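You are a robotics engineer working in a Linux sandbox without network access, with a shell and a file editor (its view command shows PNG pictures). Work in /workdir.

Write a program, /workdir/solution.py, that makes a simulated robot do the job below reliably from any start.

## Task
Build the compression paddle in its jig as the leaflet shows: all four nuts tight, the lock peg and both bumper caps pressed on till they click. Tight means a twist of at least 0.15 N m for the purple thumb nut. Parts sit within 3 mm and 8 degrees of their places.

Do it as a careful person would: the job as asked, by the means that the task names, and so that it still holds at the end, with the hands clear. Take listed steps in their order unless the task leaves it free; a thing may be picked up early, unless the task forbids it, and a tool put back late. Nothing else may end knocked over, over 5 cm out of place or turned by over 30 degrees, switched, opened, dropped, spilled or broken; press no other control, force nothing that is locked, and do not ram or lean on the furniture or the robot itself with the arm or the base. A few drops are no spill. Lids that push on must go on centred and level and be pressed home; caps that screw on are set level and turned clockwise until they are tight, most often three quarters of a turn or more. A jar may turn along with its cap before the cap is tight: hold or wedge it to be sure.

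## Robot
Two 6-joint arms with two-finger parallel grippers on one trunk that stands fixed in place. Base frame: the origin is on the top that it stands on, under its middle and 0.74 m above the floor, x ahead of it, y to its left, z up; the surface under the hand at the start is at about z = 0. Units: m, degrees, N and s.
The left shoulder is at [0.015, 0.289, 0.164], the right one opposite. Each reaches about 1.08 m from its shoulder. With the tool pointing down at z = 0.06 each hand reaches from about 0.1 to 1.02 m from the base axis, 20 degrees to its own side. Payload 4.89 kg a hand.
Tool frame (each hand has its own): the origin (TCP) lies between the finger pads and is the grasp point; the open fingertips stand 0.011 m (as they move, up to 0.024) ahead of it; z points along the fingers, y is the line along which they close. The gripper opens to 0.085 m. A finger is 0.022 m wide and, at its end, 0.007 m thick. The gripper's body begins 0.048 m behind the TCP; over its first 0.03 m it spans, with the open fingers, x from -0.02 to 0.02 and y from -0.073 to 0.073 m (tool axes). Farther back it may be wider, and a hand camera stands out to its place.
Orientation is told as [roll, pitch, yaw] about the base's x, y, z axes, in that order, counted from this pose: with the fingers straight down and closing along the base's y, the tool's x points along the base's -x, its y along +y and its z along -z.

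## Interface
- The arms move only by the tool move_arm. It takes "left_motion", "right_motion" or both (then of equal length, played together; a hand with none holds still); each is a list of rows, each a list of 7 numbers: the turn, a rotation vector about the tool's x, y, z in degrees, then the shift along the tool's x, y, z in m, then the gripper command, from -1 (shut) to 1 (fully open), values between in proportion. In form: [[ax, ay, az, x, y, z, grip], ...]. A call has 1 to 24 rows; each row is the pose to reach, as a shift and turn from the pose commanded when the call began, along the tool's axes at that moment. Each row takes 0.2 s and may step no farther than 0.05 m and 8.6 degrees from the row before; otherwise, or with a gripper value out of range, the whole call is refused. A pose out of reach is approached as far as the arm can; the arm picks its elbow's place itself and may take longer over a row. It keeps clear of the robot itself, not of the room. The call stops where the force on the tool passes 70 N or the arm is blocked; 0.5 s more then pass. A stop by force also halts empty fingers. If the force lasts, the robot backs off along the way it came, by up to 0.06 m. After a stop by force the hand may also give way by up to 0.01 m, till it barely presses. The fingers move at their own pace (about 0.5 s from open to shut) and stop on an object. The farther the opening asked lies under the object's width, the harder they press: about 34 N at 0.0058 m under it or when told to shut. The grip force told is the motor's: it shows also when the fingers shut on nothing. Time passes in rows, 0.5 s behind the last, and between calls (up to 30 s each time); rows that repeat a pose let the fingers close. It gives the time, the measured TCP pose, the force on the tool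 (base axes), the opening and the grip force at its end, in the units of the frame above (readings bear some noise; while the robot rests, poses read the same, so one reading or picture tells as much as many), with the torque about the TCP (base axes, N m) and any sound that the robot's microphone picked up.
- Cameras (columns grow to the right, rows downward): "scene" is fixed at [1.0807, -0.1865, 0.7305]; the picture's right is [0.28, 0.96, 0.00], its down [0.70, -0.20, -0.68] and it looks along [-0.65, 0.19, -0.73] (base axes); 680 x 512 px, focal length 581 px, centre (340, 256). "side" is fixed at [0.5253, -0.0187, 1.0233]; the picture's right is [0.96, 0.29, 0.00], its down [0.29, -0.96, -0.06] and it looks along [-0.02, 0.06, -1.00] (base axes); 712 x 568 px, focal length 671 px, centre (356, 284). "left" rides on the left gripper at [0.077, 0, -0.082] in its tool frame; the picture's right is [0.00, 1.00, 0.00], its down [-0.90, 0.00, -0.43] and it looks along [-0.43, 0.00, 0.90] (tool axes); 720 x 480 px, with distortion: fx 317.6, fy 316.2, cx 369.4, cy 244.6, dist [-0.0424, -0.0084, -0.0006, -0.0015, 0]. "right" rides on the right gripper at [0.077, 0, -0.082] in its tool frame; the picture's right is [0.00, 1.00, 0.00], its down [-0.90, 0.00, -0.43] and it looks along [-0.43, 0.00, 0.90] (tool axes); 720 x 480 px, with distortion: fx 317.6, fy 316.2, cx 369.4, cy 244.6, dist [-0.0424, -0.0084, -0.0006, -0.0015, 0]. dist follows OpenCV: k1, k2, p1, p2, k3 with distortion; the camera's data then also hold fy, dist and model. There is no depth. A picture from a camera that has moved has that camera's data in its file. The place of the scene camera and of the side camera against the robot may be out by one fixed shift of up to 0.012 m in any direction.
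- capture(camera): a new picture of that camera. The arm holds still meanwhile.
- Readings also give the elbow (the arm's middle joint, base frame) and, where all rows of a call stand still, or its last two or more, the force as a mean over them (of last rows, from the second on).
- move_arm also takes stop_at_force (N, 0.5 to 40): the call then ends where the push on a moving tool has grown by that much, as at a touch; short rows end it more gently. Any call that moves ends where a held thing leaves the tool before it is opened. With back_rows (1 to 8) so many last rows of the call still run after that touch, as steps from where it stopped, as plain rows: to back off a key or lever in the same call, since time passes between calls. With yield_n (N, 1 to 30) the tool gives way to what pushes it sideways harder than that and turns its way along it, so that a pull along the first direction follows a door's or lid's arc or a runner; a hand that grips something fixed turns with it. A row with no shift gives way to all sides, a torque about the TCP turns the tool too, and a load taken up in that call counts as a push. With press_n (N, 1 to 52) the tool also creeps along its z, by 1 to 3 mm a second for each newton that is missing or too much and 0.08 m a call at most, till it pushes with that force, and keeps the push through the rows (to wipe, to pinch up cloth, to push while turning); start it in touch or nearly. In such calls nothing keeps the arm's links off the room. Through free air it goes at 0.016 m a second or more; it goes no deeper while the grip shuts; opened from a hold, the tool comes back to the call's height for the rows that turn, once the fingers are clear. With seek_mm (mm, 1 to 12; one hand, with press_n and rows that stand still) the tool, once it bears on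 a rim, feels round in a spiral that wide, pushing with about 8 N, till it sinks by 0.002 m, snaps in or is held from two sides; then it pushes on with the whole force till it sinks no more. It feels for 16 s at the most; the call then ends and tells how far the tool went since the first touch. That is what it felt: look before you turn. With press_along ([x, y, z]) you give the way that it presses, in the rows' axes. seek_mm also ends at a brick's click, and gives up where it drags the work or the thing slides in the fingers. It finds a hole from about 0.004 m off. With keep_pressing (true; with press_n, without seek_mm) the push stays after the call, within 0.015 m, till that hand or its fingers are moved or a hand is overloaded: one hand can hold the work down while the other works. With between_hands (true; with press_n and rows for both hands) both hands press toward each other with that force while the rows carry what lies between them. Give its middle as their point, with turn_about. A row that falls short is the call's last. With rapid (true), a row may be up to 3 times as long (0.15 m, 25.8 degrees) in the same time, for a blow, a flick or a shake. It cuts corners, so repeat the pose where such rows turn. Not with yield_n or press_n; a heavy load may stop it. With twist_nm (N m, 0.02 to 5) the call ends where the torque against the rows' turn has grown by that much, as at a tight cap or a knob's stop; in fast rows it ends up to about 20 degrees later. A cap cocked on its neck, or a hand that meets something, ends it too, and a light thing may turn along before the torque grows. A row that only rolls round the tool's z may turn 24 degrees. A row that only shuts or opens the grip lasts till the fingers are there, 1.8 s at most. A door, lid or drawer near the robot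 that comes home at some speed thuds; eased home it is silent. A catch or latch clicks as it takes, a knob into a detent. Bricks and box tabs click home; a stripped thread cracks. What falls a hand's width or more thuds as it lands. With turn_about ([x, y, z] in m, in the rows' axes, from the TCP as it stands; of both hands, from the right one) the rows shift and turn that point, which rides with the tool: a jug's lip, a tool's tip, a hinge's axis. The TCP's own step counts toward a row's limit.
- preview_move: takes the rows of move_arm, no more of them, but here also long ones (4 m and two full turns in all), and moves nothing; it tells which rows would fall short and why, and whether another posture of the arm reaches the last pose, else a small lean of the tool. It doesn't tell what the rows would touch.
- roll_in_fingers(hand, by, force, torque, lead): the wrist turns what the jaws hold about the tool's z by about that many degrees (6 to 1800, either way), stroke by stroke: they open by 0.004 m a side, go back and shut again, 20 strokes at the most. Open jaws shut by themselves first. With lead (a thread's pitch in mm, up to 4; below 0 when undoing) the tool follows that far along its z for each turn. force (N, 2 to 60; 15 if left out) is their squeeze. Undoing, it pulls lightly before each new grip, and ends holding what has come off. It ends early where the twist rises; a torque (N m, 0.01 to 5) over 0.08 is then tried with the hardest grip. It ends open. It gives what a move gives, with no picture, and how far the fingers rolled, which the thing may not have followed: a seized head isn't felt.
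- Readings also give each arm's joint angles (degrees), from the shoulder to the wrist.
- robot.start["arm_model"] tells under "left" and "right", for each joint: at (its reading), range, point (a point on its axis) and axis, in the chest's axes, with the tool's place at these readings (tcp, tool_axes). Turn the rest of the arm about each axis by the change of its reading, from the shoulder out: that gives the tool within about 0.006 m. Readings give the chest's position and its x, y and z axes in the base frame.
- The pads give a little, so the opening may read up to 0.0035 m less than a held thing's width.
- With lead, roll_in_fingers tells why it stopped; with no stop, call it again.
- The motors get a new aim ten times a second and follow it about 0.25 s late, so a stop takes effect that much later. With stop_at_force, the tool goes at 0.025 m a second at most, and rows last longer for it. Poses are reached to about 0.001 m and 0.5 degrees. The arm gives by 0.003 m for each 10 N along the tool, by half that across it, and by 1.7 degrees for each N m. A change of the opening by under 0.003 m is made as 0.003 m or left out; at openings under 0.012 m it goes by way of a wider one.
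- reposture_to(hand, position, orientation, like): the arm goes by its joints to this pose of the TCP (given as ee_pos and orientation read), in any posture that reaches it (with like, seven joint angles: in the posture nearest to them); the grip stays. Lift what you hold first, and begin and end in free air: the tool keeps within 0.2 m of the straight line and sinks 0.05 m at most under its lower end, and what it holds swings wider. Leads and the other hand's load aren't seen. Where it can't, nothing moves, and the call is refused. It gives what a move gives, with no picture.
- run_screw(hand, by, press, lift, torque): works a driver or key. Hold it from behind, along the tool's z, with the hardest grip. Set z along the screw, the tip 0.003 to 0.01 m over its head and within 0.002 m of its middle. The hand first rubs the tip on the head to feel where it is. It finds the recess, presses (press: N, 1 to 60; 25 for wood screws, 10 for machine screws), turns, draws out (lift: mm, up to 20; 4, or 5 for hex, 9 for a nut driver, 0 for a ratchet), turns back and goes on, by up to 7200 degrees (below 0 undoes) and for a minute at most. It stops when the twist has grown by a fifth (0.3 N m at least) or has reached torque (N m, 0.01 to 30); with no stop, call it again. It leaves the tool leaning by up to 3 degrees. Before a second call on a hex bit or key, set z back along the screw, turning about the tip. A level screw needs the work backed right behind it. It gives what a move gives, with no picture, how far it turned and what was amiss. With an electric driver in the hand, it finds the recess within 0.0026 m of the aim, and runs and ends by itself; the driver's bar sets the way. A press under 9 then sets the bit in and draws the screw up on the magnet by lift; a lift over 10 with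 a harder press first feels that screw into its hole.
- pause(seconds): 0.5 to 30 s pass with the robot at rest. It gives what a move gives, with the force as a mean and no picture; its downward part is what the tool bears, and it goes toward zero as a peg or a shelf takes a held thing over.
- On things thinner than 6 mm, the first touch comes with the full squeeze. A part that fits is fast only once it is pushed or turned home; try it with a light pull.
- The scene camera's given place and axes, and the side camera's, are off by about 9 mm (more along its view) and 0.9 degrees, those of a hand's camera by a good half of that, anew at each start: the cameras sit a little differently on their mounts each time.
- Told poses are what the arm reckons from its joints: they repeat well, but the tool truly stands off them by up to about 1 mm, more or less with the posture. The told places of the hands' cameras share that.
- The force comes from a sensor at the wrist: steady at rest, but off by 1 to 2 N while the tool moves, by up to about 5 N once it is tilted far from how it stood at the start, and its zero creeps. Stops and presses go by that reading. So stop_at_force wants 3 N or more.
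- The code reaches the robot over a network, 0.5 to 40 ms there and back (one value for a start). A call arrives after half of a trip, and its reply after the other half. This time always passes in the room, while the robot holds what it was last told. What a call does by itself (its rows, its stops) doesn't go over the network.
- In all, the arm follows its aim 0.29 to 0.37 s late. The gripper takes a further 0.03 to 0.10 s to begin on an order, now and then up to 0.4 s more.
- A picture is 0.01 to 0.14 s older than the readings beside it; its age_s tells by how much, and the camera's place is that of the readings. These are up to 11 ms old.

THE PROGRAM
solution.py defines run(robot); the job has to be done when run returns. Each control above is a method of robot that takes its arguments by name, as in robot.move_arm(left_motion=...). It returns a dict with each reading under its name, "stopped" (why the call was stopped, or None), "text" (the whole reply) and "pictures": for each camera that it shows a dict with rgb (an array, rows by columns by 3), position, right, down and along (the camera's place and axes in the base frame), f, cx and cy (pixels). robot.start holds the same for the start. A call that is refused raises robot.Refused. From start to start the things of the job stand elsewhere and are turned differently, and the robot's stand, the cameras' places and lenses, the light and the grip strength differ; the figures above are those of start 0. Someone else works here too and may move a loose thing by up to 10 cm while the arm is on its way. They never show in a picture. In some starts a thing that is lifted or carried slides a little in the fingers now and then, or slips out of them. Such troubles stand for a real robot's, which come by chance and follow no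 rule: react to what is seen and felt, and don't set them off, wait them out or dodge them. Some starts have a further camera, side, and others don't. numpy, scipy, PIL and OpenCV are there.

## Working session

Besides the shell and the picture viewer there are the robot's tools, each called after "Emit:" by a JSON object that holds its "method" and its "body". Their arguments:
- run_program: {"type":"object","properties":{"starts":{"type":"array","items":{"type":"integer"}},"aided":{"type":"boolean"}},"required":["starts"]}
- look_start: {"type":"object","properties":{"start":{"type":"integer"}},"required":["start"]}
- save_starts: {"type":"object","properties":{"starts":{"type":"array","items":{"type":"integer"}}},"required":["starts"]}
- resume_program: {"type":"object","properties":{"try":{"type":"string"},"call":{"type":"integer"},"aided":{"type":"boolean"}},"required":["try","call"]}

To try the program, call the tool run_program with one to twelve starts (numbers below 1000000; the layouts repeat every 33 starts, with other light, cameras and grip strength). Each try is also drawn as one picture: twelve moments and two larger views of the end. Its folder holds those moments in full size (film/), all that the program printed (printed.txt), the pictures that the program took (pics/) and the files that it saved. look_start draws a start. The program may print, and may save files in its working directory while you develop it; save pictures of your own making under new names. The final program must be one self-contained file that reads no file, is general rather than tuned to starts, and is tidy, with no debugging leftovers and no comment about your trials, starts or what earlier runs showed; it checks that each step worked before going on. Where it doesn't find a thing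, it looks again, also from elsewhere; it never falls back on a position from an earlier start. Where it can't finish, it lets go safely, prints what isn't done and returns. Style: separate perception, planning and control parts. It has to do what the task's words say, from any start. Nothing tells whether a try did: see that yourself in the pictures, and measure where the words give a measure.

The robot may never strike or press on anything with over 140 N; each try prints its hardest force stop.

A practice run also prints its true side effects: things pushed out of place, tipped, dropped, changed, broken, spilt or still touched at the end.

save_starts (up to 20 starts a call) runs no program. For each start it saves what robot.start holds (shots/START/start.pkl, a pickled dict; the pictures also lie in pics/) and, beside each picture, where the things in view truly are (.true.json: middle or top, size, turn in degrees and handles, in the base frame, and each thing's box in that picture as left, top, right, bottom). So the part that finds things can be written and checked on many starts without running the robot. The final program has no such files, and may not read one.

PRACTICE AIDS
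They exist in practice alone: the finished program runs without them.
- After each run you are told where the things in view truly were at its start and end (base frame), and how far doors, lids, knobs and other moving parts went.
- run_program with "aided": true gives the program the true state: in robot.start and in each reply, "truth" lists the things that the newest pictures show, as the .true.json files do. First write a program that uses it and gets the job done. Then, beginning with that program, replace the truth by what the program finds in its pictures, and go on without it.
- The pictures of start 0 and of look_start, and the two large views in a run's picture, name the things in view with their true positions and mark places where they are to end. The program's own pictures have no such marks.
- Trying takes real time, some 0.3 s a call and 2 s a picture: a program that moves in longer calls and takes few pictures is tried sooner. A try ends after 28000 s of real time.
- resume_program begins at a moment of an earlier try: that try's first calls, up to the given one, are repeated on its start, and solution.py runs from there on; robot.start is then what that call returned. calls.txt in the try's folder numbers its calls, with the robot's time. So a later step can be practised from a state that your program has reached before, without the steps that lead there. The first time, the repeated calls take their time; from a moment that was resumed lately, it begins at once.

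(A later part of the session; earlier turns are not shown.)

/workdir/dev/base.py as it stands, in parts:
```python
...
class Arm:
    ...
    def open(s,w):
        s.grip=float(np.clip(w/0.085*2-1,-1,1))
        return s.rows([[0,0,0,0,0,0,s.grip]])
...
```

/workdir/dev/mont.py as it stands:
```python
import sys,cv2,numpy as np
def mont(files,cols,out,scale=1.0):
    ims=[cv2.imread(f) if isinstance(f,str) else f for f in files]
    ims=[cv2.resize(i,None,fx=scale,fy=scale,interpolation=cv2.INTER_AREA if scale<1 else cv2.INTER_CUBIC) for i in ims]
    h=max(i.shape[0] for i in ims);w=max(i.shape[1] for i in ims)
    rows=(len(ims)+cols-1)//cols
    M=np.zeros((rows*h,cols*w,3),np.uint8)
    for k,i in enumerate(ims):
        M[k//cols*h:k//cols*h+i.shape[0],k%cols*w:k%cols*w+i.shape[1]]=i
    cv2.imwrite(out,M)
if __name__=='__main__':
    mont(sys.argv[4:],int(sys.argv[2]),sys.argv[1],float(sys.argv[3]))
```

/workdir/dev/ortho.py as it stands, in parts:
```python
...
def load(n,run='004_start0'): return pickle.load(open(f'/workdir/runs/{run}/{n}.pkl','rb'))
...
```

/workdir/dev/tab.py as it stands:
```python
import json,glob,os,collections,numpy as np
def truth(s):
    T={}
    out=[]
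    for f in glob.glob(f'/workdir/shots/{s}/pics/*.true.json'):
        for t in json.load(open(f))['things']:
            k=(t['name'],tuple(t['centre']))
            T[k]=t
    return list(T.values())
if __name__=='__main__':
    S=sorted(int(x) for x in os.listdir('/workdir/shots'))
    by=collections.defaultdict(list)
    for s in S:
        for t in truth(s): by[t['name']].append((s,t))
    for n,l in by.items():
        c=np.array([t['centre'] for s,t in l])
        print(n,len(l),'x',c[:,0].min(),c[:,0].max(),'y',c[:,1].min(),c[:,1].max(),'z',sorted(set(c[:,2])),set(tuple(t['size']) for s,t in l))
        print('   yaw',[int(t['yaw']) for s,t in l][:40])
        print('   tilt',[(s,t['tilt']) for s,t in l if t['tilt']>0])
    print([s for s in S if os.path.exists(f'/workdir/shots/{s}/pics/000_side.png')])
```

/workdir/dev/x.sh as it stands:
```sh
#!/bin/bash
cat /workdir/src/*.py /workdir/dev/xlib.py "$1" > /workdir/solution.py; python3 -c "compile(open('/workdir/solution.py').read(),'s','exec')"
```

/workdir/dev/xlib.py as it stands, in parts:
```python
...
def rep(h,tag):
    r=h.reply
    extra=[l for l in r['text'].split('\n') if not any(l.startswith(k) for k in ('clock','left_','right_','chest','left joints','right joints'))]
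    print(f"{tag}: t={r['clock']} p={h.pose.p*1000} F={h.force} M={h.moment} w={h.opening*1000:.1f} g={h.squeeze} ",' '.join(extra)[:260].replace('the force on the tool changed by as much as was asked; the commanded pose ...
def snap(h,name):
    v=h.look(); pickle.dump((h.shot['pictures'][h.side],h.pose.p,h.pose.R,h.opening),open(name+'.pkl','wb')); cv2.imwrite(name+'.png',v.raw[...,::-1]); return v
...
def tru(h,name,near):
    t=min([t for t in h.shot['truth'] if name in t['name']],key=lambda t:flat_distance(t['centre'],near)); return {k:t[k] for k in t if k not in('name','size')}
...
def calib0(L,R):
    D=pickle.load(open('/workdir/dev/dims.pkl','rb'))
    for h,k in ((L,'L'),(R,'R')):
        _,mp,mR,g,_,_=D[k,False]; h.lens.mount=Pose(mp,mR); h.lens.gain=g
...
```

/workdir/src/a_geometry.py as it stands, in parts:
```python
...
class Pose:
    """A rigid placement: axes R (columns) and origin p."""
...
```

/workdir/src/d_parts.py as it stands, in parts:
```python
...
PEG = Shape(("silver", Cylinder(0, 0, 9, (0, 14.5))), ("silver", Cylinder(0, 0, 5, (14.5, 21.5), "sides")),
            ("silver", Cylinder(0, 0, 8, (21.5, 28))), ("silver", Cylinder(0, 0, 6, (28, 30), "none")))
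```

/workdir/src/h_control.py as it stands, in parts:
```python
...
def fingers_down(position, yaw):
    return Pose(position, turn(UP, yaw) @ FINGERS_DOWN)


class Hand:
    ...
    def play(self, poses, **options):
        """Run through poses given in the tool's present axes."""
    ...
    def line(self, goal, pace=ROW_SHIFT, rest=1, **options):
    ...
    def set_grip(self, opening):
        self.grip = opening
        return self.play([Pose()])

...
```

View /workdir/dev/m.png

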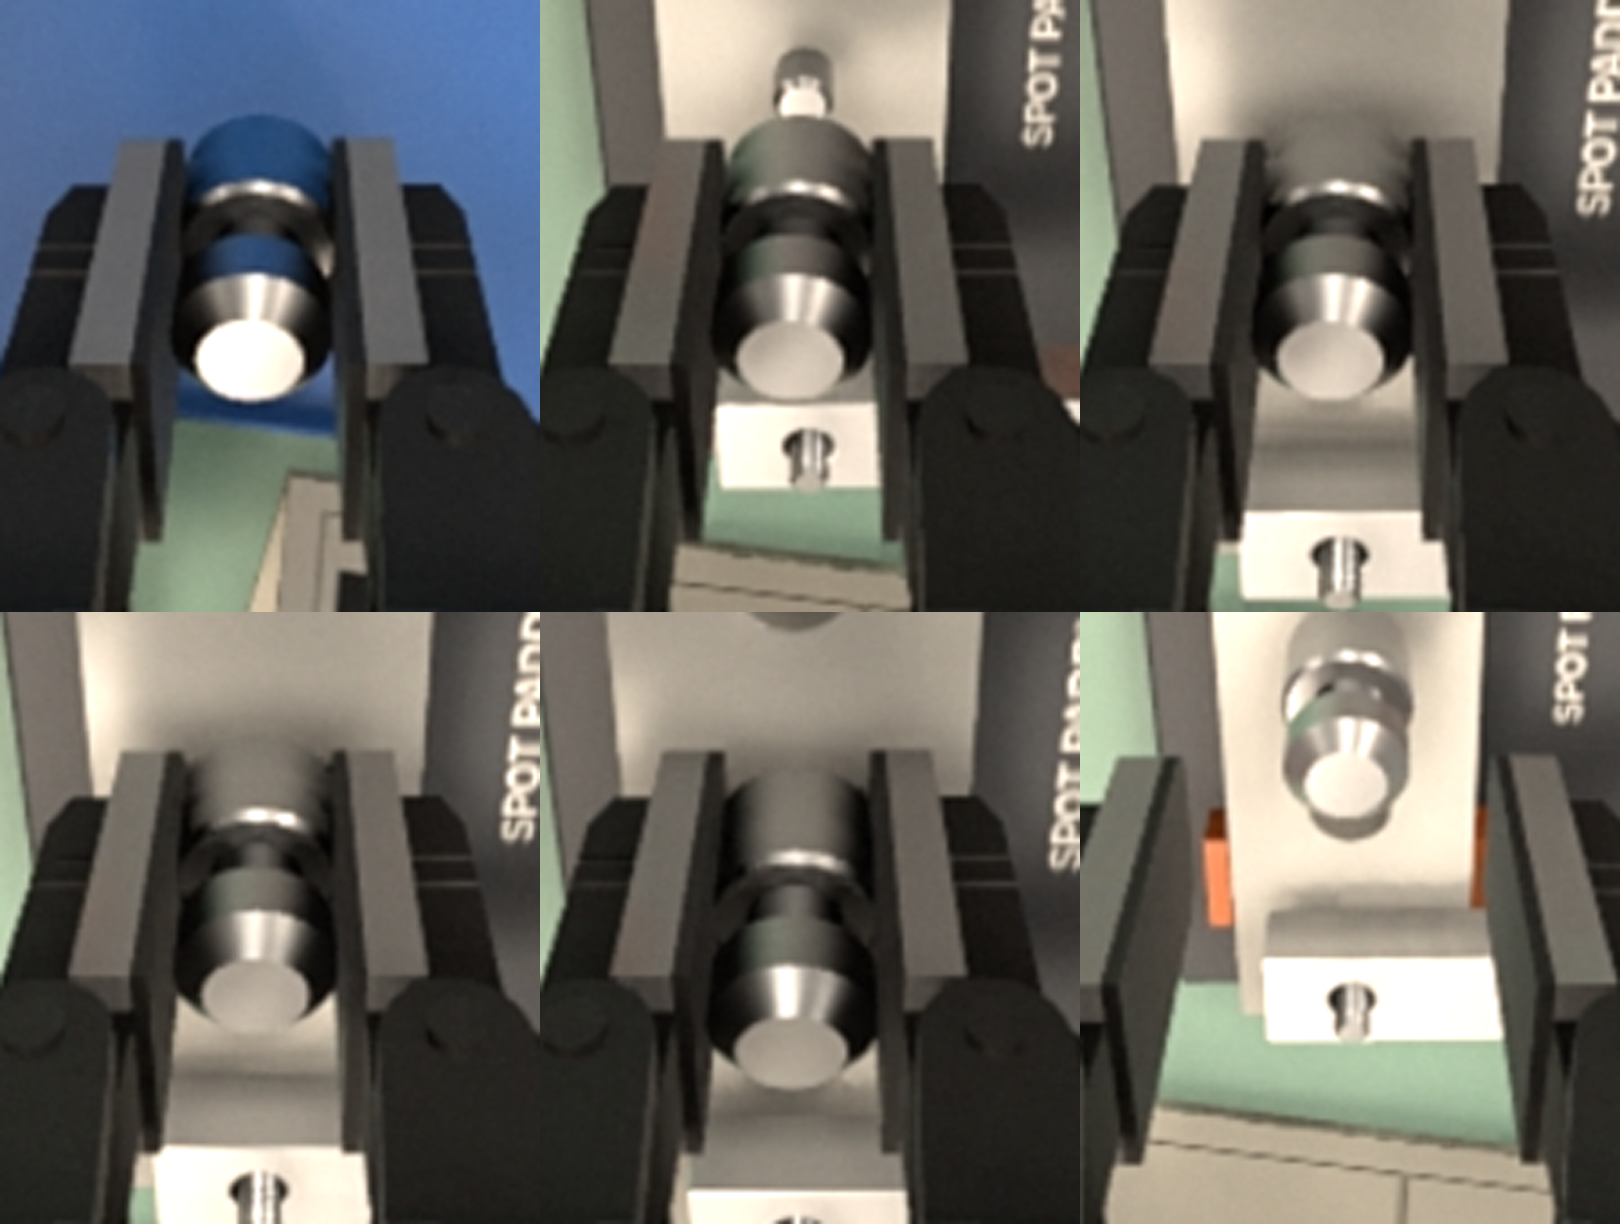

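```bash
cd /workdir && cat > dev/e7.py <<'E'
def run(robot):
    L=Hand(robot,'left'); R=Hand(robot,'right'); calib0(L,R)
    T=np.array([.33974,-.01684,.038]); yaw=L.pose.yaw+180; zc=L.pose.p[2]-0.0445
    rep(L,'start')
    L.play([Pose()]*8,press_n=12); rep(L,'press 12'); snap(L,'a'); print('gap',(L.pose.p[2]-zc-T[2])*1000,tru(L,'peg',T))
    L.set_grip(0.03); rep(L,'open'); snap(L,'b'); print(tru(L,'peg',T))
    L.line(fingers_down((*T[:2],0.115),yaw)); snap(L,'c'); print(tru(L,'peg',T))
    L.set_grip(0); rep(L,'shut')
    L.line(fingers_down((*T[:2],0.102),yaw)); 
    L.line(fingers_down((*T[:2],0.088),yaw),pace=0.002,stop_at_force=4); rep(L,'touch')
    for f in (10,15,20,25,30,35,40,45,50):
        L.play([Pose()]*5,press_n=f); rep(L,f'press {f}'); snap(L,f'p{f}'); print(tru(L,'peg',T))
        if 'heard' in L.reply['text']: break
    L.line(fingers_down((*T[:2],0.13),yaw)); L.set_grip(0.05); snap(L,'d'); print(tru(L,'peg',T))
E
dev/x.sh dev/e7.py
```

```text
(no output)
```

Emit:
{"method": "resume_program", "body": {"try": "009_start0", "call": 224, "aided": true}}

```text
start 0: the program ran to its end; ended at 435 s after 20 calls; force stops 0; side effects: none; picture: runs/010_start0/film.png
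truly, at the start (base frame, m): black paddle jig middle [0.387, -0.049, 0.018], turned 56.0 degrees; grey carrier block middle [0.504, -0.26, 0.027], turned 135.0 degrees; clear spot cup middle [0.143, 0.09, 0.027], turned 136.0 degrees; silver side arm middle [0.544, -0.199, 0.014], turned -135.0 degrees; red coding pin middle [0.624, -0.004, 0.006], turned 132.0 degrees; silver side arm middle [0.585, -0.158, 0.014], turned -135.0 degrees; yellow coding pin middle [0.68, -0.129, 0.016], turned 143.0 degrees; purple thumb nut middle [0.265, 0.121, 0.011], turned 136.0 degrees; purple thumb nut middle [0.184, 0.264, 0.011], turned -35.0 degrees; purple thumb nut middle [0.312, 0.17, 0.011], turned 136.0 degrees; purple thumb nut middle [0.22, 0.29, 0.011], turned -110.0 degrees; teal bumper cap middle [0.741, -0.227, 0.007], turned -81.0 degrees; teal bumper cap middle [0.679, -0.084, 0.007], turned 128.0 degrees; steel lock peg middle [0.211, 0.222, 0.013], turned -10.0 degrees; paddle arm tray middle [0.573, -0.191, 0.006], turned 135.0 degrees; paddle leaflet middle [0.197, -0.214, 0.133], turned 134.0 degrees
truly, at the end (base frame, m): black paddle jig middle [0.387, -0.049, 0.018], turned 56.0 degrees; grey carrier block middle [0.34, -0.017, 0.033], turned -124.0 degrees; clear spot cup middle [0.422, -0.073, 0.033], turned -124.0 degrees; silver side arm middle [0.427, -0.003, 0.048], turned 56.0 degrees; red coding pin middle [0.624, -0.004, 0.006], turned 132.0 degrees; silver side arm middle [0.36, -0.103, 0.048], turned 56.0 degrees; yellow coding pin middle [0.68, -0.129, 0.016], turned 143.0 degrees; purple thumb nut middle [0.374, 0.033, 0.057], turned 127.0 degrees; purple thumb nut middle [0.184, 0.264, 0.011], turned -35.0 degrees; purple thumb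 nut middle [0.312, 0.17, 0.011], turned 136.0 degrees; purple thumb nut middle [0.22, 0.29, 0.011], turned -110.0 degrees; teal bumper cap middle [0.741, -0.227, 0.007], turned -81.0 degrees; teal bumper cap middle [0.679, -0.084, 0.007], turned 128.0 degrees; steel lock peg middle [0.34, -0.017, 0.053], turned -17.0 degrees; paddle leaflet middle [0.197, -0.214, 0.133], turned 134.0 degrees; paddle cup tray middle [0.2, 0.149, 0.006], turned 136.0 degrees
start: t=417.7 p=[339.8 -17.3  73.2] F=[-0.3 -0.6  0.1] M=[ 0.01 -0.11  0.01] w=17.7 g=33.0  stopped in row 5 (left hand): TOUCH
press 12: t=419.9 p=[339.7 -17.4  72.4] F=[-2.8  2.3 12.5] M=[0.08 0.   0.01] w=17.7 g=33.7  
gap 5.700000000000004 {'centre': [0.34, -0.017, 0.059], 'yaw': -17.0, 'tilt': 1, 'foot_top_z': [0.044, 0.074]}
open: t=421.4 p=[339.7 -17.3  72.4] F=[-0.4  0.1  0.2] M=[-0.01 -0.05  0.01] w=30.4 g=0.0  
{'centre': [0.34, -0.017, 0.061], 'yaw': -17.0, 'tilt': 1, 'foot_top_z': [0.046, 0.076]}
{'centre': [0.34, -0.017, 0.061], 'yaw': -17.0, 'tilt': 1, 'foot_top_z': [0.046, 0.076]}
shut: t=423.6 p=[339.1 -16.3 110.5] F=[-1.  -0.2 -0.6] M=[ 0.04 -0.13  0.  ] w=0.0 g=24.1  
touch: t=425.9 p=[339.9 -16.6  98.1] F=[-0.7 -0.2  0.5] M=[ 0.02 -0.08  0.01] w=0.0 g=24.5  stopped in row 4 (left hand): TOUCH
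press 10: t=427.5 p=[339.8 -17.   97.7] F=[-1.   0.8  9.7] M=[ 0.06 -0.09  0.  ] w=0.0 g=24.7  
{'centre': [0.34, -0.017, 0.059], 'yaw': -17.0, 'tilt': 1, 'foot_top_z': [0.044, 0.074]}
press 15: t=429.1 p=[340.1 -17.4  97.6] F=[-1.   1.1 14. ] M=[ 0.07 -0.09  0.01] w=0.0 g=24.0  
{'centre': [0.34, -0.017, 0.059], 'yaw': -17.0, 'tilt': 1, 'foot_top_z': [0.044, 0.074]}
press 20: t=430.7 p=[339.9 -17.1  95.8] F=[-1.7  1.3 18.5] M=[0.06 0.06 0.  ] w=0.0 g=23.9  
{'centre': [0.34, -0.017, 0.057], 'yaw': -17.0, 'tilt': 1, 'foot_top_z': [0.042, 0.073]}
press 25: t=432.4 p=[340.3 -17.1  92.1] F=[-3.   2.8 17. ] M=[ 0.17 -0.05 -0.01] w=0.0 g=24.4  heard: snap
{'centre': [0.34, -0.017, 0.053], 'yaw': -17.0, 'tilt': 2, 'foot_top_z': [0.038, 0.069]}
{'centre': [0.34, -0.017, 0.053], 'yaw': -17.0, 'tilt': 1, 'foot_top_z': [0.038, 0.068]}
```

```bash
cd /workdir && ls -la --time-style=full-iso solution.py runs/010_start0 | head -40; cat runs/007_start0/printed.txt runs/008_start0/printed.txt | cut -c1-250; cat dev/e5.py
```

```text
-rw-r--r-- 1 agent agent 27382 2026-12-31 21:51:19.185819675 +0000 solution.py

runs/010_start0:
total 12004
drwxr-xr-x  4 agent agent    4096 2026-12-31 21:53:45.549615198 +0000 .
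drwxr-xr-x 10 agent agent    4096 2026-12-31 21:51:59.997610746 +0000 ..
-rw-r--r--  1 agent agent 1037598 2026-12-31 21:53:04.381790417 +0000 a.pkl
-rw-r--r--  1 agent agent  376456 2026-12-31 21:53:04.393613462 +0000 a.png
-rw-r--r--  1 agent agent 1037598 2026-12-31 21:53:07.092375666 +0000 b.pkl
-rw-r--r--  1 agent agent  377060 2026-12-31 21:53:07.101613576 +0000 b.png
-rw-r--r--  1 agent agent 1037598 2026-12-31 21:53:08.664518170 +0000 c.pkl
-rw-r--r--  1 agent agent  382221 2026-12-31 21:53:08.673613643 +0000 c.png
-rw-r--r--  1 agent agent    4894 1970-01-01 00:00:00.000000000 +0000 calls.txt
-rw-r--r--  1 agent agent 1037598 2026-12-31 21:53:32.247493958 +0000 d.pkl
-rw-r--r--  1 agent agent  382484 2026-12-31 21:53:32.257614637 +0000 d.png
drwxr-xr-x  2 agent agent    4096 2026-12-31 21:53:45.541615198 +0000 film
-rw-r--r--  1 agent agent  895940 1970-01-01 00:00:00.000000000 +0000 film.png
-rw-r--r--  1 agent agent 1037598 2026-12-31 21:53:17.199425095 +0000 p10.pkl
-rw-r--r--  1 agent agent  372721 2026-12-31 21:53:17.209614003 +0000 p10.png
-rw-r--r--  1 agent agent 1037598 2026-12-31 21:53:21.339305506 +0000 p15.pkl
-rw-r--r--  1 agent agent  371472 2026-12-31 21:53:21.349614177 +0000 p15.png
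-rw-r--r--  1 agent agent 1037598 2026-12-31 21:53:25.226209746 +0000 p20.pkl
-rw-r--r--  1 agent agent  366594 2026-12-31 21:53:25.237614341 +0000 p20.png
-rw-r--r--  1 agent agent 1037598 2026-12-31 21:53:29.011499064 +0000 p25.pkl
-rw-r--r--  1 agent agent  368993 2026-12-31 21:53:29.021614501 +0000 p25.png
drwxr-xr-x  2 agent agent    4096 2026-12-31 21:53:32.234633569 +0000 pics
-rw-r--r--  1 agent agent    1661 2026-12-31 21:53:32.257614637 +0000 printed.txt
-rw-r--r--  1 agent agent   27382 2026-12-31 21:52:00.002138999 +0000 solution.py
hold (0, 0, 0) 0 [0. 0. 0.] [0. 0. 0.] 140.2
hold (0, 0, 0) 1 [0. 0. 0.] [0. 0. 0.] 141.2
hold (0, 0, 0) 2 [0. 0. 0.] [0. 0. 0.] 142.4
hold (0, 0, 0) 3 [0. 0. 0.] [0. 0. 0.] 143.8
z (0, 0, 10) 0 [-0.16  0.14 -0.3 ] [ 0.1 -0.   0. ] 144.6
z (0, 0, 10) 1 [-0.32  0.13 -0.2 ] [0. 0. 0.] 145.6
z (0, 0, 10) 2 [-0.69  0.2  -0.7 ] [0. 0. 0.] 146.8
z (0, 0, 10) 3 [-0.57  0.06 -0.7 ] [0. 0. 0.] 148.2
z (0, 0, -10) 0 [-0.41  0.06 -0.2 ] [0. 0. 0.] 149.0
z (0, 0, -10) 1 [-0.25  0.35 -0.1 ] [0. 0. 0.] 150.0
z (0, 0, -10) 2 [-0.3   0.13 -0.5 ] [0. 0. 0.] 151.2
z (0, 0, -10) 3 [-0.78  0.05  0.1 ] [0. 0. 0.] 152.6
x (0.3, 0, 0) 0 [-1.08  0.05  0.1 ] [0. 0. 0.] 153.4
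x (0.3, 0, 0) 1 [-1.38  0.05  0.1 ] [0. 0. 0.] 154.4
x (0.3, 0, 0) 2 [-1.68  0.05  0.1 ] [0. 0. 0.] 155.7
x (0.3, 0, 0) 3 [-0.77 -0.27  0.2 ] [0. 0. 0.] 157.1
y (0, 0.05, 0) 0 [-0.77 -0.32  0.2 ] [0. 0. 0.] 157.9
y (0, 0.05, 0) 1 [-0.77 -0.37  0.2 ] [0. 0. 0.] 158.9
y (0, 0.05, 0) 2 [-0.29  0.37  0.3 ] [0. 0. 0.] 160.1
y (0, 0.05, 0) 3 [-0.29  0.32  0.3 ] [0. 0. 0.] 161.5
Y (0, 20, 0) 0 [-0.25  0.33  0.1 ] [ 0.1 -0.   0. ] 162.3
Y (0, -20, 0) 1 [-0.72  0.59  0.1 ] [0. 0. 0.] 163.3
Y (0, 20, 0) 2 [-0.68  0.61  0.2 ] [ 0.1 -0.   0. ] 164.5
Y (0, -20, 0) 3 [-0.85 -0.12  0.3 ] [0. 0. 0.] 165.9
hold (0, 0, 0) 0 [-0.92 -0.05  0.3 ] [0. 0. 0.] 166.7
hold (0, 0, 0) 1 [-0.92 -0.05  0.3 ] [0. 0. 0.] 167.7
hold (0, 0, 0) 2 [-0.92 -0.05  0.3 ] [0. 0. 0.] 168.9
pause [-0.92 -0.05  0.3 ]
pause [-0.92 -0.05  0.3 ]
nut_hover fit [264.74 121.28   4.  ] 136.0 truth [265. 121.   4.] 136 share 0.73 116
hover err first 0.60 final [-0.24  0.62 -0.1 ] ang 0.24 1
nut down: t=179.0 p=[264.7 121.3  30.7] F=[-0.5  0.1  0.2] M=[-0.01 -0.03  0.01] w=40.5 g=0.1  
nut grip: t=180.0 p=[264.7 121.4  30.8] F=[-0.7  0.1  0. ] M=[ 0.01 -0.07  0.01] w=24.0 g=33.7  
over err first 0.72 final [-0.62  0.01  0.  ] ang 0.47 1
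nut_over fit [339.99 -16.31  10.  ] -124.42 truth [340. -16.  10.] -124 share 0.86 214
over err first 0.59 final [ 0.19 -0.38  0.  ] ang 0.49 1
nut set: t=190.6 p=[373.4  33.   82.8] F=[ 0.  -0.6  1. ] M=[0.08 0.   0.01] w=24.0 g=33.7  stopped in row 5 (left hand): TOUCH
stud top [373.91  33.18  56.  ] nut bottom [373.65  32.76  56.  ] [ 35.3  11.1   0.  119.9 131.3  89.9   0.8]
clock: 238.3
roll: t=238.3 p=[373.6  33.4  80.3] F=[-0.6 -0.3  0. ] M=[ 0.06 -0.08 -0.01] w=36.0 g=0.1  fingers rolled: 720.0 strokes: 6
[ 35.1  11.3   0.  120.2 132.   89.5   0.8] [('stopped', None), ('clock', 238.3), ('fingers rolled', 720.0), ('strokes', 6), ('pictures', {})]
Traceback (most recent call last):
  File "solution.py", line 615, in run
    snap(L,f'rolled{k}'); T_=[t for t in L.shot['truth']['things'] if 'nut' in t['name']]; print(min(T_,key=lambda t:flat_distance(t['centre'],T)))
                                         ~~~~~~~~~~~~~~~^^^^^^^^^^
TypeError: list indices must be integers or slices, not str
roll: t=289.4 p=[373.7  33.4  78.1] F=[-0.6 -0.5 -0.8] M=[ 0.07 -0.07  0.  ] w=36.0 g=0.1  fingers rolled: 720.0 strokes: 6
[ 35.1  11.6   0.  120.1 132.   89.5   1. ] [('stopped', None), ('clock', 289.4), ('fingers rolled', 720.0), ('strokes', 6), ('pictures', {})]
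{'centre': [0.374, 0.033, 0.059], 'yaw': 146.0, 'tilt': 0, 'foot_top_z': [0.052, 0.066]}
roll: t=339.9 p=[372.3  33.9  76.2] F=[-1.1 -0.4 -0.2] M=[ 0.07 -0.14  0.  ] w=36.0 g=0.1  fingers rolled: 720.0 strokes: 6
[ 34.9  11.5   0.  120.7 132.6  89.    1.3] [('stopped', None), ('clock', 339.9), ('fingers rolled', 720.0), ('strokes', 6), ('pictures', {})]
{'centre': [0.373, 0.033, 0.057], 'yaw': 148.0, 'tilt': 0, 'foot_top_z': [0.05, 0.064]}
roll: t=353.8 p=[373.7  33.1  76.2] F=[-0.6 -0.4  0.1] M=[ 0.08 -0.07  0.  ] w=36.4 g=0.0  fingers rolled: 45.0 strokes: 2 stopped: the twist at the wrist rose to the torque asked for
[ 34.9  11.8   0.  120.  131.8  89.1   5.3] [('stopped', 'the twist at the wrist rose to the torque asked for'), ('clock', 353.8), ('fingers rolled', 45.0), ('strokes', 2), ('pictures', {})]
{'centre': [0.374, 0.033, 0.057], 'yaw': 127.0, 'tilt': 0, 'foot_top_z': [0.05, 0.064]}
0 [ 0.02  0.4  -0.07] [-0.05  0.03 -0.29] [ 0.33  0.32 -1.57]
1 [ 0.17  0.24 -0.16] [ 0.18 -0.15 -0.48] [ 0.53  0.39 -1.93]
2 [ 0.58  0.35 -0.55] [ 0.11  0.05 -0.37] [ 0.24  0.36 -1.85]
0 [-0.03  0.21 -0.  ] [-0.11  0.02 -0.04] [ 0.41  0.18 -1.56]
1 [ 0.5   0.04 -0.61] [-0.2   0.09 -0.18] [ 0.5   0.42 -1.6 ]
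2 [ 0.7   0.25 -0.7 ] [-0.06 -0.03 -0.09] [ 0.27  0.23 -1.79]
0 [-0.21 -0.14 -0.43] [-0.12 -0.1  -0.38] [ 0.28  0.29 -1.73]
1 [ 0.55 -0.52 -0.32] [-0.01 -0.11 -0.19] [ 0.49  0.21 -1.93]
2 [ 0.41  0.03 -0.34] [ 0.03  0.01 -0.37] [ 0.28  0.44 -1.76]
0 [ 0.01 -0.05  0.07] [-0.06  0.05 -0.09] [ 0.33  0.42 -1.91]
1 [ 0.57  0.19 -0.53] [ 0.09  0.08 -0.44] [ 0.29  0.67 -1.98]
2 [ 0.17 -0.38 -0.46] [-0.01  0.2  -0.28] [ 0.29  0.27 -1.69]
0 [ 0.15 -0.12 -0.6 ] [-0.12 -0.06 -0.26] [ 0.41  0.46 -1.84]
1 [ 0.29 -0.26 -0.35] [ 0.08  0.08 -0.32] [ 0.21  0.41 -1.81]
std [0.27 0.27 0.23 0.1  0.09 0.13 0.1  0.12 0.13]
def tru(h,name,near):
    t=min([t for t in h.shot['truth'] if name in t['name']],key=lambda t:flat_distance(t['centre'],near)); return {k:t[k] for k in t if k not in('name','size')}
def run(robot):
    L=Hand(robot,'left'); R=Hand(robot,'right'); calib0(L,R); T=(.374,.033)
    for k in range(4):
        L.read(robot.roll_in_fingers(hand='left',by=720,force=15,torque=0.25,lead=1.0)); rep(L,'roll')
        print(L.joints,[ (k,v) for k,v in L.reply.items() if not k.startswith(('left_','right_','text','chest','truth'))])
        snap(L,f'rolled{k}'); print(tru(L,'nut',T))
        if L.reply['fingers rolled']<700: break
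    L.grip=L.opening
    L.line(fingers_down((*T,0.13),-34.3)); L.line(fingers_down((0.387,-0.049,0.11),-34.3)); L.play([Pose()]*3)
    aim=L.pose; rng=np.random.default_rng(0); J=Pose.level((.3866,-.0486,0),55.7); off=np.zeros(3); out=[]
    for k in range(14):
        new=rng.uniform(-8,8,3)*MM; q=Pose(new-off); off=new; L.play([q]*(1+k%3)); aim=aim@q
        v=L.look(); pic=L.shot['pictures']['left']
        C=np.c_[pic['right'],pic['down'],pic['along']]; U,_,V=np.linalg.svd(C); ct=Pose(pic['position'],U@V)@nominal_mount().inverse()
        r=[]
        for tool in (aim,L.pose,ct):
            v.tool=tool; f=fit_pose([v],JIG,J,freedom=np.array([.02,.02,.02,1e-6,1e-6,.3])); r.append((f.pose.p-J.p)*1000)
        print(k%3,*r); out.append(np.r_[tuple(r)])
    print('std',np.std(out,0))
```

View /workdir/runs/009_start0/film.png

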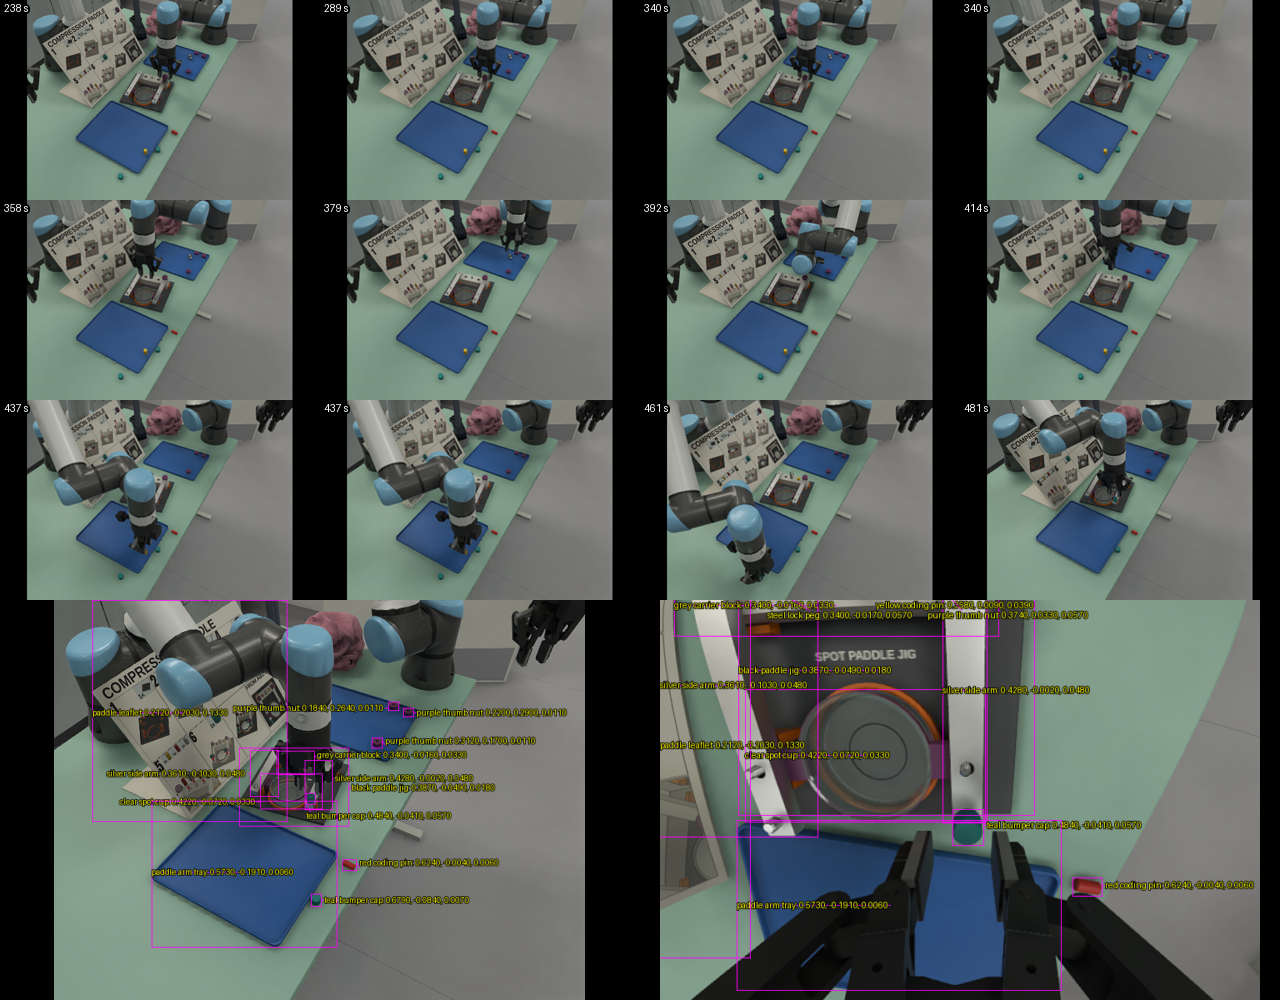

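```bash
cd /workdir
python3 - <<'E'
import pickle,json,numpy as np,sys
sys.path.insert(0,'dev')
from tab import truth
for s in (0,5):
    d=pickle.load(open(f'shots/{s}/start.pkl','rb'))
    print({k:v for k,v in d.items() if k not in('pictures','text','arm_model')})
    print(json.dumps(d['arm_model'],default=lambda x:np.round(x,4).tolist()))
print([t for t in truth(0)][:30:3])
for s in range(33):
    t=[t for t in truth(s) if 'leaflet' in t['name']][0]; j=[t for t in truth(s) if 'jig' in t['name']][0]
    n=np.array([np.cos(np.radians(t['yaw']-90)),np.sin(np.radians(t['yaw']-90))]); d=np.array(j['centre'][:2])-t['centre'][:2]
    print(s,t['centre'],t['yaw'],t['size'],'jig ahead %.3f along %.3f'%(d@n,d@[-n[1],n[0]]),j['yaw'])
E
```

```text
{'stopped': None, 'clock': 0.0, 'left_ee_pos': [0.5499, 0.1102, 0.3055], 'left_orientation': [0.0, 0.0, 0.0], 'left_force': [0.0, 0.0, 0.0], 'left_moment': [0.0, 0.0, 0.0], 'left_grip_width': 0.0852, 'left_grip_force': 0.0, 'left_joint angles': [19.0, 10.0, 0.0, 85.1, 95.1, 90.0, 18.9], 'left_elbow': [0.127, 0.389, 0.5831], 'right_ee_pos': [0.5482, -0.313, 0.2822], 'right_orientation': [0.0, 0.0, 0.0], 'right_force': [0.0, 0.0, 0.0], 'right_moment': [0.0, 0.0, 0.0], 'right_grip_width': 0.0852, 'right_grip_force': 0.0, 'right_joint angles': [-3.2, -0.7, 0.0, 100.2, 99.5, 90.0, -3.2], 'right_elbow': [0.055, -0.4129, 0.5891], 'chest position': [-0.0002, 0.0001, 0.164], 'chest axes': [[1.0, 0.0002, 0.0], [-0.0002, 1.0, 0.0], [0.0, 0.0, 1.0]]}
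{"left": {"at": [18.96, 10.0, 0.0, 85.1, 95.08, 90.02, 18.92], "range": [[-170.0, 170.0], [-95.0, 112.0], [0.0, 0.0], [2.0, 164.0], [-66.0, 273.0], [-170.0, 170.0], [-175.0, 175.0]], "point": [[0.06, 0.42, 0.0], [0.0152, 0.2895, 0.0], [0.0152, 0.2895, 0.0], [0.1275, 0.3894, 0.4186], [0.4968, 0.2625, 0.3837], [0.4555, 0.1424, 0.3837], [0.5501, 0.11, 0.2837]], "axis": [[0.0, 0.0, -1.0], [0.3249, 0.9457, 0.0], [0.0, 0.0, 0.0], [0.3249, 0.9457, 0.0], [-0.3249, -0.9457, 0.0], [0.9457, -0.3249, -0.0003], [0.0002, -0.0004, 1.0]], "slides": [false, false, false, false, false, false, false], "tcp": [0.55, 0.11, 0.1417], "tool_axes": [[-1.0, 0.0007, 0.0002], [0.0007, 1.0, 0.0004], [-0.0002, 0.0004, -1.0]]}, "right": {"at": [-3.21, -0.69, 0.0, 100.2, 99.52, 89.98, -3.19], "range": [[-170.0, 170.0], [-95.0, 112.0], [0.0, 0.0], [2.0, 164.0], [-66.0, 273.0], [-170.0, 170.0], [-175.0, 175.0]], "point": [[0.06, -0.42, 0.0], [0.0677, -0.2822, 0.0], [0.0677, -0.2822, 0.0], [0.0553, -0.4127, 0.425], [0.4413, -0.4344, 0.3603], [0.4484, -0.3076, 0.3603], [0.5483, -0.3131, 0.2603]], "axis": [[0.0, 0.0, 1.0], [0.056, 0.9984, 0.0], [0.0, 0.0, 0.0], [0.056, 0.9984, 0.0], [-0.056, -0.9984, 0.0], [-0.9984, 0.056, -0.0002], [0.0002, 0.0003, -1.0]], "slides": [false, false, false, false, false, false, false], "tcp": [0.5483, -0.3131, 0.1183], "tool_axes": [[-1.0, 0.0003, -0.0002], [0.0003, 1.0, 0.0003], [0.0002, 0.0003, -1.0]]}}
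{'stopped': None, 'clock': 0.0, 'left_ee_pos': [0.5515, 0.1033, 0.2708], 'left_orientation': [0.1, 0.0, 0.0], 'left_force': [0.0, 0.0, 0.0], 'left_moment': [0.0, 0.0, 0.0], 'left_grip_width': 0.0852, 'left_grip_force': 0.1, 'left_joint angles': [19.6, 11.3, 0.0, 88.7, 99.9, 90.0, 19.6], 'left_elbow': [0.136, 0.3859, 0.5809], 'right_ee_pos': [0.3429, -0.1822, 0.3477], 'right_orientation': [0.0, 0.1, 0.1], 'right_force': [0.0, 0.0, 0.0], 'right_moment': [0.0, 0.0, 0.0], 'right_grip_width': 0.0852, 'right_grip_force': 0.1, 'right_joint angles': [18.8, 7.1, 0.0, 82.3, 269.4, -90.0, -161.3], 'right_elbow': [0.108, -0.3958, 0.5859], 'chest position': [-0.0002, -0.0002, 0.164], 'chest axes': [[1.0, 0.0002, 0.0], [-0.0002, 1.0, 0.0], [0.0, 0.0, 1.0]]}
{"left": {"at": [19.58, 11.3, 0.0, 88.66, 99.95, 90.05, 19.6], "range": [[-170.0, 170.0], [-95.0, 112.0], [0.0, 0.0], [2.0, 164.0], [-66.0, 273.0], [-170.0, 170.0], [-175.0, 175.0]], "point": [[0.06, 0.42, 0.0], [0.0138, 0.29, 0.0], [0.0138, 0.29, 0.0], [0.1361, 0.3855, 0.4168], [0.4999, 0.2561, 0.349], [0.4573, 0.1365, 0.349], [0.5516, 0.103, 0.2489]], "axis": [[0.0, 0.0, -1.0], [0.3351, 0.9422, 0.0], [0.0, 0.0, 0.0], [0.3351, 0.9422, 0.0], [-0.3351, -0.9422, 0.0], [0.9422, -0.3351, -0.0003], [-0.0001, -0.0009, 1.0]], "slides": [false, false, false, false, false, false, false], "tcp": [0.5516, 0.1032, 0.1069], "tool_axes": [[-1.0, -0.0003, -0.0001], [-0.0003, 1.0, 0.0009], [0.0001, 0.0009, -1.0]]}, "right": {"at": [18.79, 7.12, 0.0, 82.32, 269.39, -89.99, -161.27], "range": [[-170.0, 170.0], [-95.0, 112.0], [0.0, 0.0], [2.0, 164.0], [-66.0, 273.0], [-170.0, 170.0], [-175.0, 175.0]], "point": [[0.06, -0.42, 0.0], [0.0156, -0.2894, 0.0], [0.0156, -0.2894, 0.0], [0.1076, -0.3964, 0.4218], [0.4787, -0.2702, 0.4256], [0.4378, -0.1499,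 0.4256], [0.343, -0.1821, 0.3257]], "axis": [[0.0, 0.0, 1.0], [-0.3221, 0.9467, 0.0], [0.0, 0.0, 0.0], [-0.3221, 0.9467, 0.0], [0.3221, -0.9467, 0.0], [0.9467, 0.3221, -0.0009], [-0.0009, -0.0001, -1.0]], "slides": [false, false, false, false, false, false, false], "tcp": [0.3429, -0.1821, 0.1836], "tool_axes": [[-1.0, -0.001, 0.0009], [-0.001, 1.0, -0.0001], [-0.0009, -0.0001, -1.0]]}}
[{'name': 'black paddle jig', 'centre': [0.387, -0.049, 0.018], 'size': [0.19, 0.186, 0.035], 'yaw': 56.0, 'tilt': 0, 'foot_top_z': [0.0, 0.035], 'box': [89, -92, 337, 144]}, {'name': 'silver side arm', 'centre': [0.544, -0.199, 0.014], 'size': [0.018, 0.158, 0.02], 'yaw': -135.0, 'tilt': 0, 'foot_top_z': [0.004, 0.024], 'box': [77, 111, 154, 216]}, {'name': 'yellow coding pin', 'centre': [0.68, -0.129, 0.016], 'size': [0.012, 0.012, 0.024], 'yaw': 143.0, 'tilt': 0, 'foot_top_z': [0.004, 0.028], 'box': [182, 259, 199, 274]}, {'name': 'purple thumb nut', 'centre': [0.312, 0.17, 0.011], 'size': [0.024, 0.024, 0.014], 'yaw': 136.0, 'tilt': 0, 'foot_top_z': [0.004, 0.018], 'box': [415, -92, 445, -66]}, {'name': 'teal bumper cap', 'centre': [0.679, -0.084, 0.007], 'size': [0.017, 0.017, 0.014], 'yaw': 128.0, 'tilt': 0, 'foot_top_z': [0.0, 0.014], 'box': [218, 255, 235, 271]}, {'name': 'paddle leaflet', 'centre': [0.197, -0.214, 0.133], 'size': [0.42, 0.193, 0.265], 'yaw': 134.0, 'tilt': 0, 'foot_top_z': [0.0, 0.265], 'box': [-49, -63, 78, 82]}]
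0 [0.197, -0.214, 0.133] 134.0 [0.42, 0.193, 0.265] jig ahead 0.251 along -0.013 56.0
1 [0.163, -0.247, 0.133] 135.0 [0.42, 0.193, 0.265] jig ahead 0.243 along 0.003 -148.0
2 [0.176, -0.257, 0.133] 135.0 [0.42, 0.193, 0.265] jig ahead 0.267 along 0.016 135.0
3 [0.161, -0.241, 0.133] 133.0 [0.42, 0.193, 0.265] jig ahead 0.352 along 0.030 130.0
4 [0.162, -0.246, 0.133] 135.0 [0.42, 0.193, 0.265] jig ahead 0.252 along -0.021 49.0
5 [0.175, -0.261, 0.133] 134.0 [0.42, 0.193, 0.265] jig ahead 0.271 along 0.023 135.0
6 [0.173, -0.255, 0.133] 135.0 [0.42, 0.193, 0.265] jig ahead 0.312 along -0.002 -50.0
7 [0.22, -0.237, 0.133] 134.0 [0.42, 0.193, 0.265] jig ahead 0.272 along 0.038 135.0Traceback (most recent call last):
  File "<stdin>", line 10, in <module>
IndexError: list index out of range
```

```bash
cd /workdir && python3 - <<'E'
import pickle,json,numpy as np,sys
sys.path.insert(0,'dev')
from tab import truth
np.set_printoptions(precision=2,suppress=True,linewidth=200)
for s in list(range(36))+[66,67]:
    d=pickle.load(open(f'shots/{s}/start.pkl','rb'))
    t=[t for t in truth(s) if 'leaflet' in t['name']]; j=[t for t in truth(s) if 'jig' in t['name']][0]
    x=''
    if t:
        t=t[0]
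        n=np.array([np.cos(np.radians(t['yaw']-90)),np.sin(np.radians(t['yaw']-90))]); e=np.array(j['centre'][:2])-t['centre'][:2]
        x='leaf %s %d jig ahead %.3f'%(t['centre'][:2],t['yaw'],e@n)
    print(s,np.array(d['left_ee_pos']),np.round(d['left_orientation'][2]),np.round(d['left_joint angles'])[[4,5,6]].astype(int),np.array(d['right_ee_pos']),np.round(d['right_orientation'][2]),np.round(d['right_joint angles'])[[4,5,6]].astype(int),x,int(j['yaw']),'side' in d['pictures'])
E
```

```text
0 [0.55 0.11 0.31] 0.0 [95 90 19] [ 0.55 -0.31  0.28] 0.0 [100  90  -3] leaf [0.197, -0.214] 134 jig ahead 0.251 56 True
1 [0.55 0.13 0.27] 0.0 [101  90  17] [ 0.37 -0.2   0.27] -2.0 [131  90  14] leaf [0.163, -0.247] 135 jig ahead 0.243 -148 True
2 [0.66 0.34 0.27] -0.0 [99 90 -6] [ 0.44 -0.18  0.29] 0.0 [97 90 15] leaf [0.176, -0.257] 135 jig ahead 0.267 135 True
3 [0.64 0.23 0.3 ] 0.0 [94 90  5] [ 0.41 -0.23  0.27] 0.0 [99 90  8] leaf [0.161, -0.241] 133 jig ahead 0.352 130 True
4 [0.53 0.19 0.34] 0.0 [91 90 12] [ 0.34 -0.19  0.22] 0.0 [105  90  18] leaf [0.162, -0.246] 135 jig ahead 0.252 49 True
5 [0.55 0.1  0.27] 0.0 [100  90  20] [ 0.34 -0.18  0.35] 0.0 [ 269  -90 -161] leaf [0.175, -0.261] 134 jig ahead 0.271 135 True
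6 [0.58 0.16 0.27] 0.0 [100  90  13] [ 0.33 -0.2   0.29] 0.0 [94 90 16] leaf [0.173, -0.255] 135 jig ahead 0.312 -50 True
7 [0.61 0.22 0.29] 0.0 [97 90  7] [ 0.53 -0.18  0.25] 0.0 [104  90  12] leaf [0.22, -0.237] 134 jig ahead 0.272 135 True
8 [0.56 0.24 0.25] 0.0 [105  90   6] [ 0.66 -0.26  0.24] 0.0 [103  90   3]  135 True
9 [0.54 0.16 0.24] 0.0 [105  90  15] [ 0.35 -0.17  0.24] 0.0 [103  90  21] leaf [0.172, -0.255] 135 jig ahead 0.269 135 True
10 [0.55 0.11 0.35] 0.0 [89 90 19] [ 0.4  -0.26  0.32] 0.0 [90 90  5] leaf [0.181, -0.245] 130 jig ahead 0.254 135 True
11 [0.51 0.24 0.34] 0.0 [91 90  6] [ 0.61 -0.18  0.26] 0.0 [102  90  10] leaf [0.204, -0.228] 134 jig ahead 0.256 -134 True
12 [0.54 0.14 0.32] 0.0 [93 90 16] [ 0.41 -0.24  0.32] 0.0 [92 90  7] leaf [0.18, -0.242] 136 jig ahead 0.224 -145 True
13 [0.62 0.13 0.24] 0.0 [103  90  15] [ 0.43 -0.21  0.35] 0.0 [88 90 11] leaf [0.159, -0.246] 133 jig ahead 0.272 135 True
14 [0.55 0.13 0.33] 0.0 [92 90 17] [ 0.31 -0.23  0.3 ] 0.0 [89 90 12] leaf [0.171, -0.249] 133 jig ahead 0.265 135 True
15 [0.52 0.2  0.24] 0.0 [105  90  10] [ 0.32 -0.22  0.27] 0.0 [95 90 14] leaf [0.181, -0.261] 132 jig ahead 0.249 128 True
16 [0.52 0.32 0.34] 0.0 [90 90 -4] [ 0.53 -0.18  0.27] -0.0 [101  90  12] leaf [0.19, -0.213] 133 jig ahead 0.275 135 True
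17 [0.54 0.16 0.26] 0.0 [102  90  14] [ 0.41 -0.25  0.26] 0.0 [100  90   6] leaf [0.195, -0.268] 129 jig ahead 0.257 135 True
18 [0.56 0.21 0.26] 0.0 [102  90   8] [ 0.53 -0.19  0.32] 0.0 [93 90 12] leaf [0.208, -0.261] 123 jig ahead 0.317 -53 True
19 [0.55 0.11 0.26] 0.0 [101  90  19] [ 0.33 -0.21  0.28] 0.0 [94 90 16] leaf [0.169, -0.258] 132 jig ahead 0.273 135 True
20 [0.52 0.2  0.29] 0.0 [98 90 10] [ 0.34 -0.19  0.28] 0.0 [96 90 17] leaf [0.177, -0.26] 134 jig ahead 0.269 135 True
21 [0.63 0.16 0.29] 0.0 [96 90 13] [ 0.37 -0.2   0.17] 0.0 [115  90  14] leaf [0.174, -0.259] 134 jig ahead 0.249 -50 True
22 [0.64 0.19 0.25] -0.0 [101  90   9] [ 0.49 -0.27  0.29] 0.0 [98 90  1] leaf [0.221, -0.266] 132 jig ahead 0.239 135 True
23 [0.59 0.21 0.24] 0.0 [105  90   8] [ 0.42 -0.21  0.32] 0.0 [92 90 11] leaf [0.159, -0.242] 135 jig ahead 0.269 135 True
24 [0.54 0.14 0.25] 0.0 [104  90  16] [ 0.33 -0.21  0.27] 0.0 [95 90 14] leaf [0.166, -0.237] 140 jig ahead 0.259 135 True
25 [0.54 0.16 0.27] 0.0 [101  90  15] [ 0.6  -0.32  0.33] 0.0 [92 90 -3]  135 True
26 [0.55 0.26 0.29] 0.0 [98 90  3] [ 0.61 -0.31  0.28] 0.0 [99 90 -3]  135 True
27 [0.57 0.24 0.32] 0.0 [93 90  5] [ 0.41 -0.24  0.33] -0.0 [89 90  8] leaf [0.163, -0.25] 129 jig ahead 0.271 135 True
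28 [0.62 0.27 0.31] 0.0 [94 90  2] [ 0.44 -0.18  0.33] 0.0 [92 90 15] leaf [0.164, -0.237] 132 jig ahead 0.262 135 True
29 [0.53 0.19 0.31] 0.0 [96 90 11] [ 0.34 -0.19  0.35] 0.0 [85 90 17] leaf [0.179, -0.268] 131 jig ahead 0.241 -46 True
30 [0.6  0.25 0.29] 0.0 [98 90  3] [ 0.49 -0.26  0.33] -0.0 [93 90  3] leaf [0.191, -0.213] 135 jig ahead 0.298 114 True
31 [0.55 0.11 0.28] 0.0 [99 90 19] [ 0.43 -0.19  0.28] 0.0 [98 90 13] leaf [0.159, -0.237] 135 jig ahead 0.265 135 True
32 [0.59 0.16 0.33] 0.0 [92 90 12] [ 0.48 -0.29  0.31] -0.0 [94 90 -1] leaf [0.197, -0.214] 134 jig ahead 0.272 135 True
33 [0.53 0.18 0.3 ] 0.0 [96 90 12] [ 0.65 -0.33  0.29] 0.0 [97 90 -4]  56 True
34 [0.54 0.14 0.32] -0.0 [94 90 16] [ 0.37 -0.2   0.17] 0.0 [115  90  14] leaf [0.163, -0.247] 135 jig ahead 0.243 -148 True
35 [0.59 0.27 0.32] 0.0 [94 90  2] [ 0.42 -0.21  0.3 ] 0.0 [95 90 11] leaf [0.176, -0.257] 135 jig ahead 0.268 135 True
66 [0.64 0.18 0.25] 0.0 [102  90  10] [ 0.57 -0.37  0.28] 0.0 [100  90 -10]  56 True
67 [0.55 0.12 0.34] 0.0 [91 90 18] [ 0.37 -0.2   0.27] -2.0 [131  90  14] leaf [0.163, -0.247] 135 jig ahead 0.243 -148 True
```

```bash
cd /workdir && python3 dev/mont.py dev/m.png 3 0.85 shots/0/pics/000_scene.png shots/0/pics/000_side.png shots/8/pics/000_scene.png shots/8/pics/000_side.png shots/25/pics/000_scene.png shots/25/pics/000_side.png
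```

```text
(no output)
```

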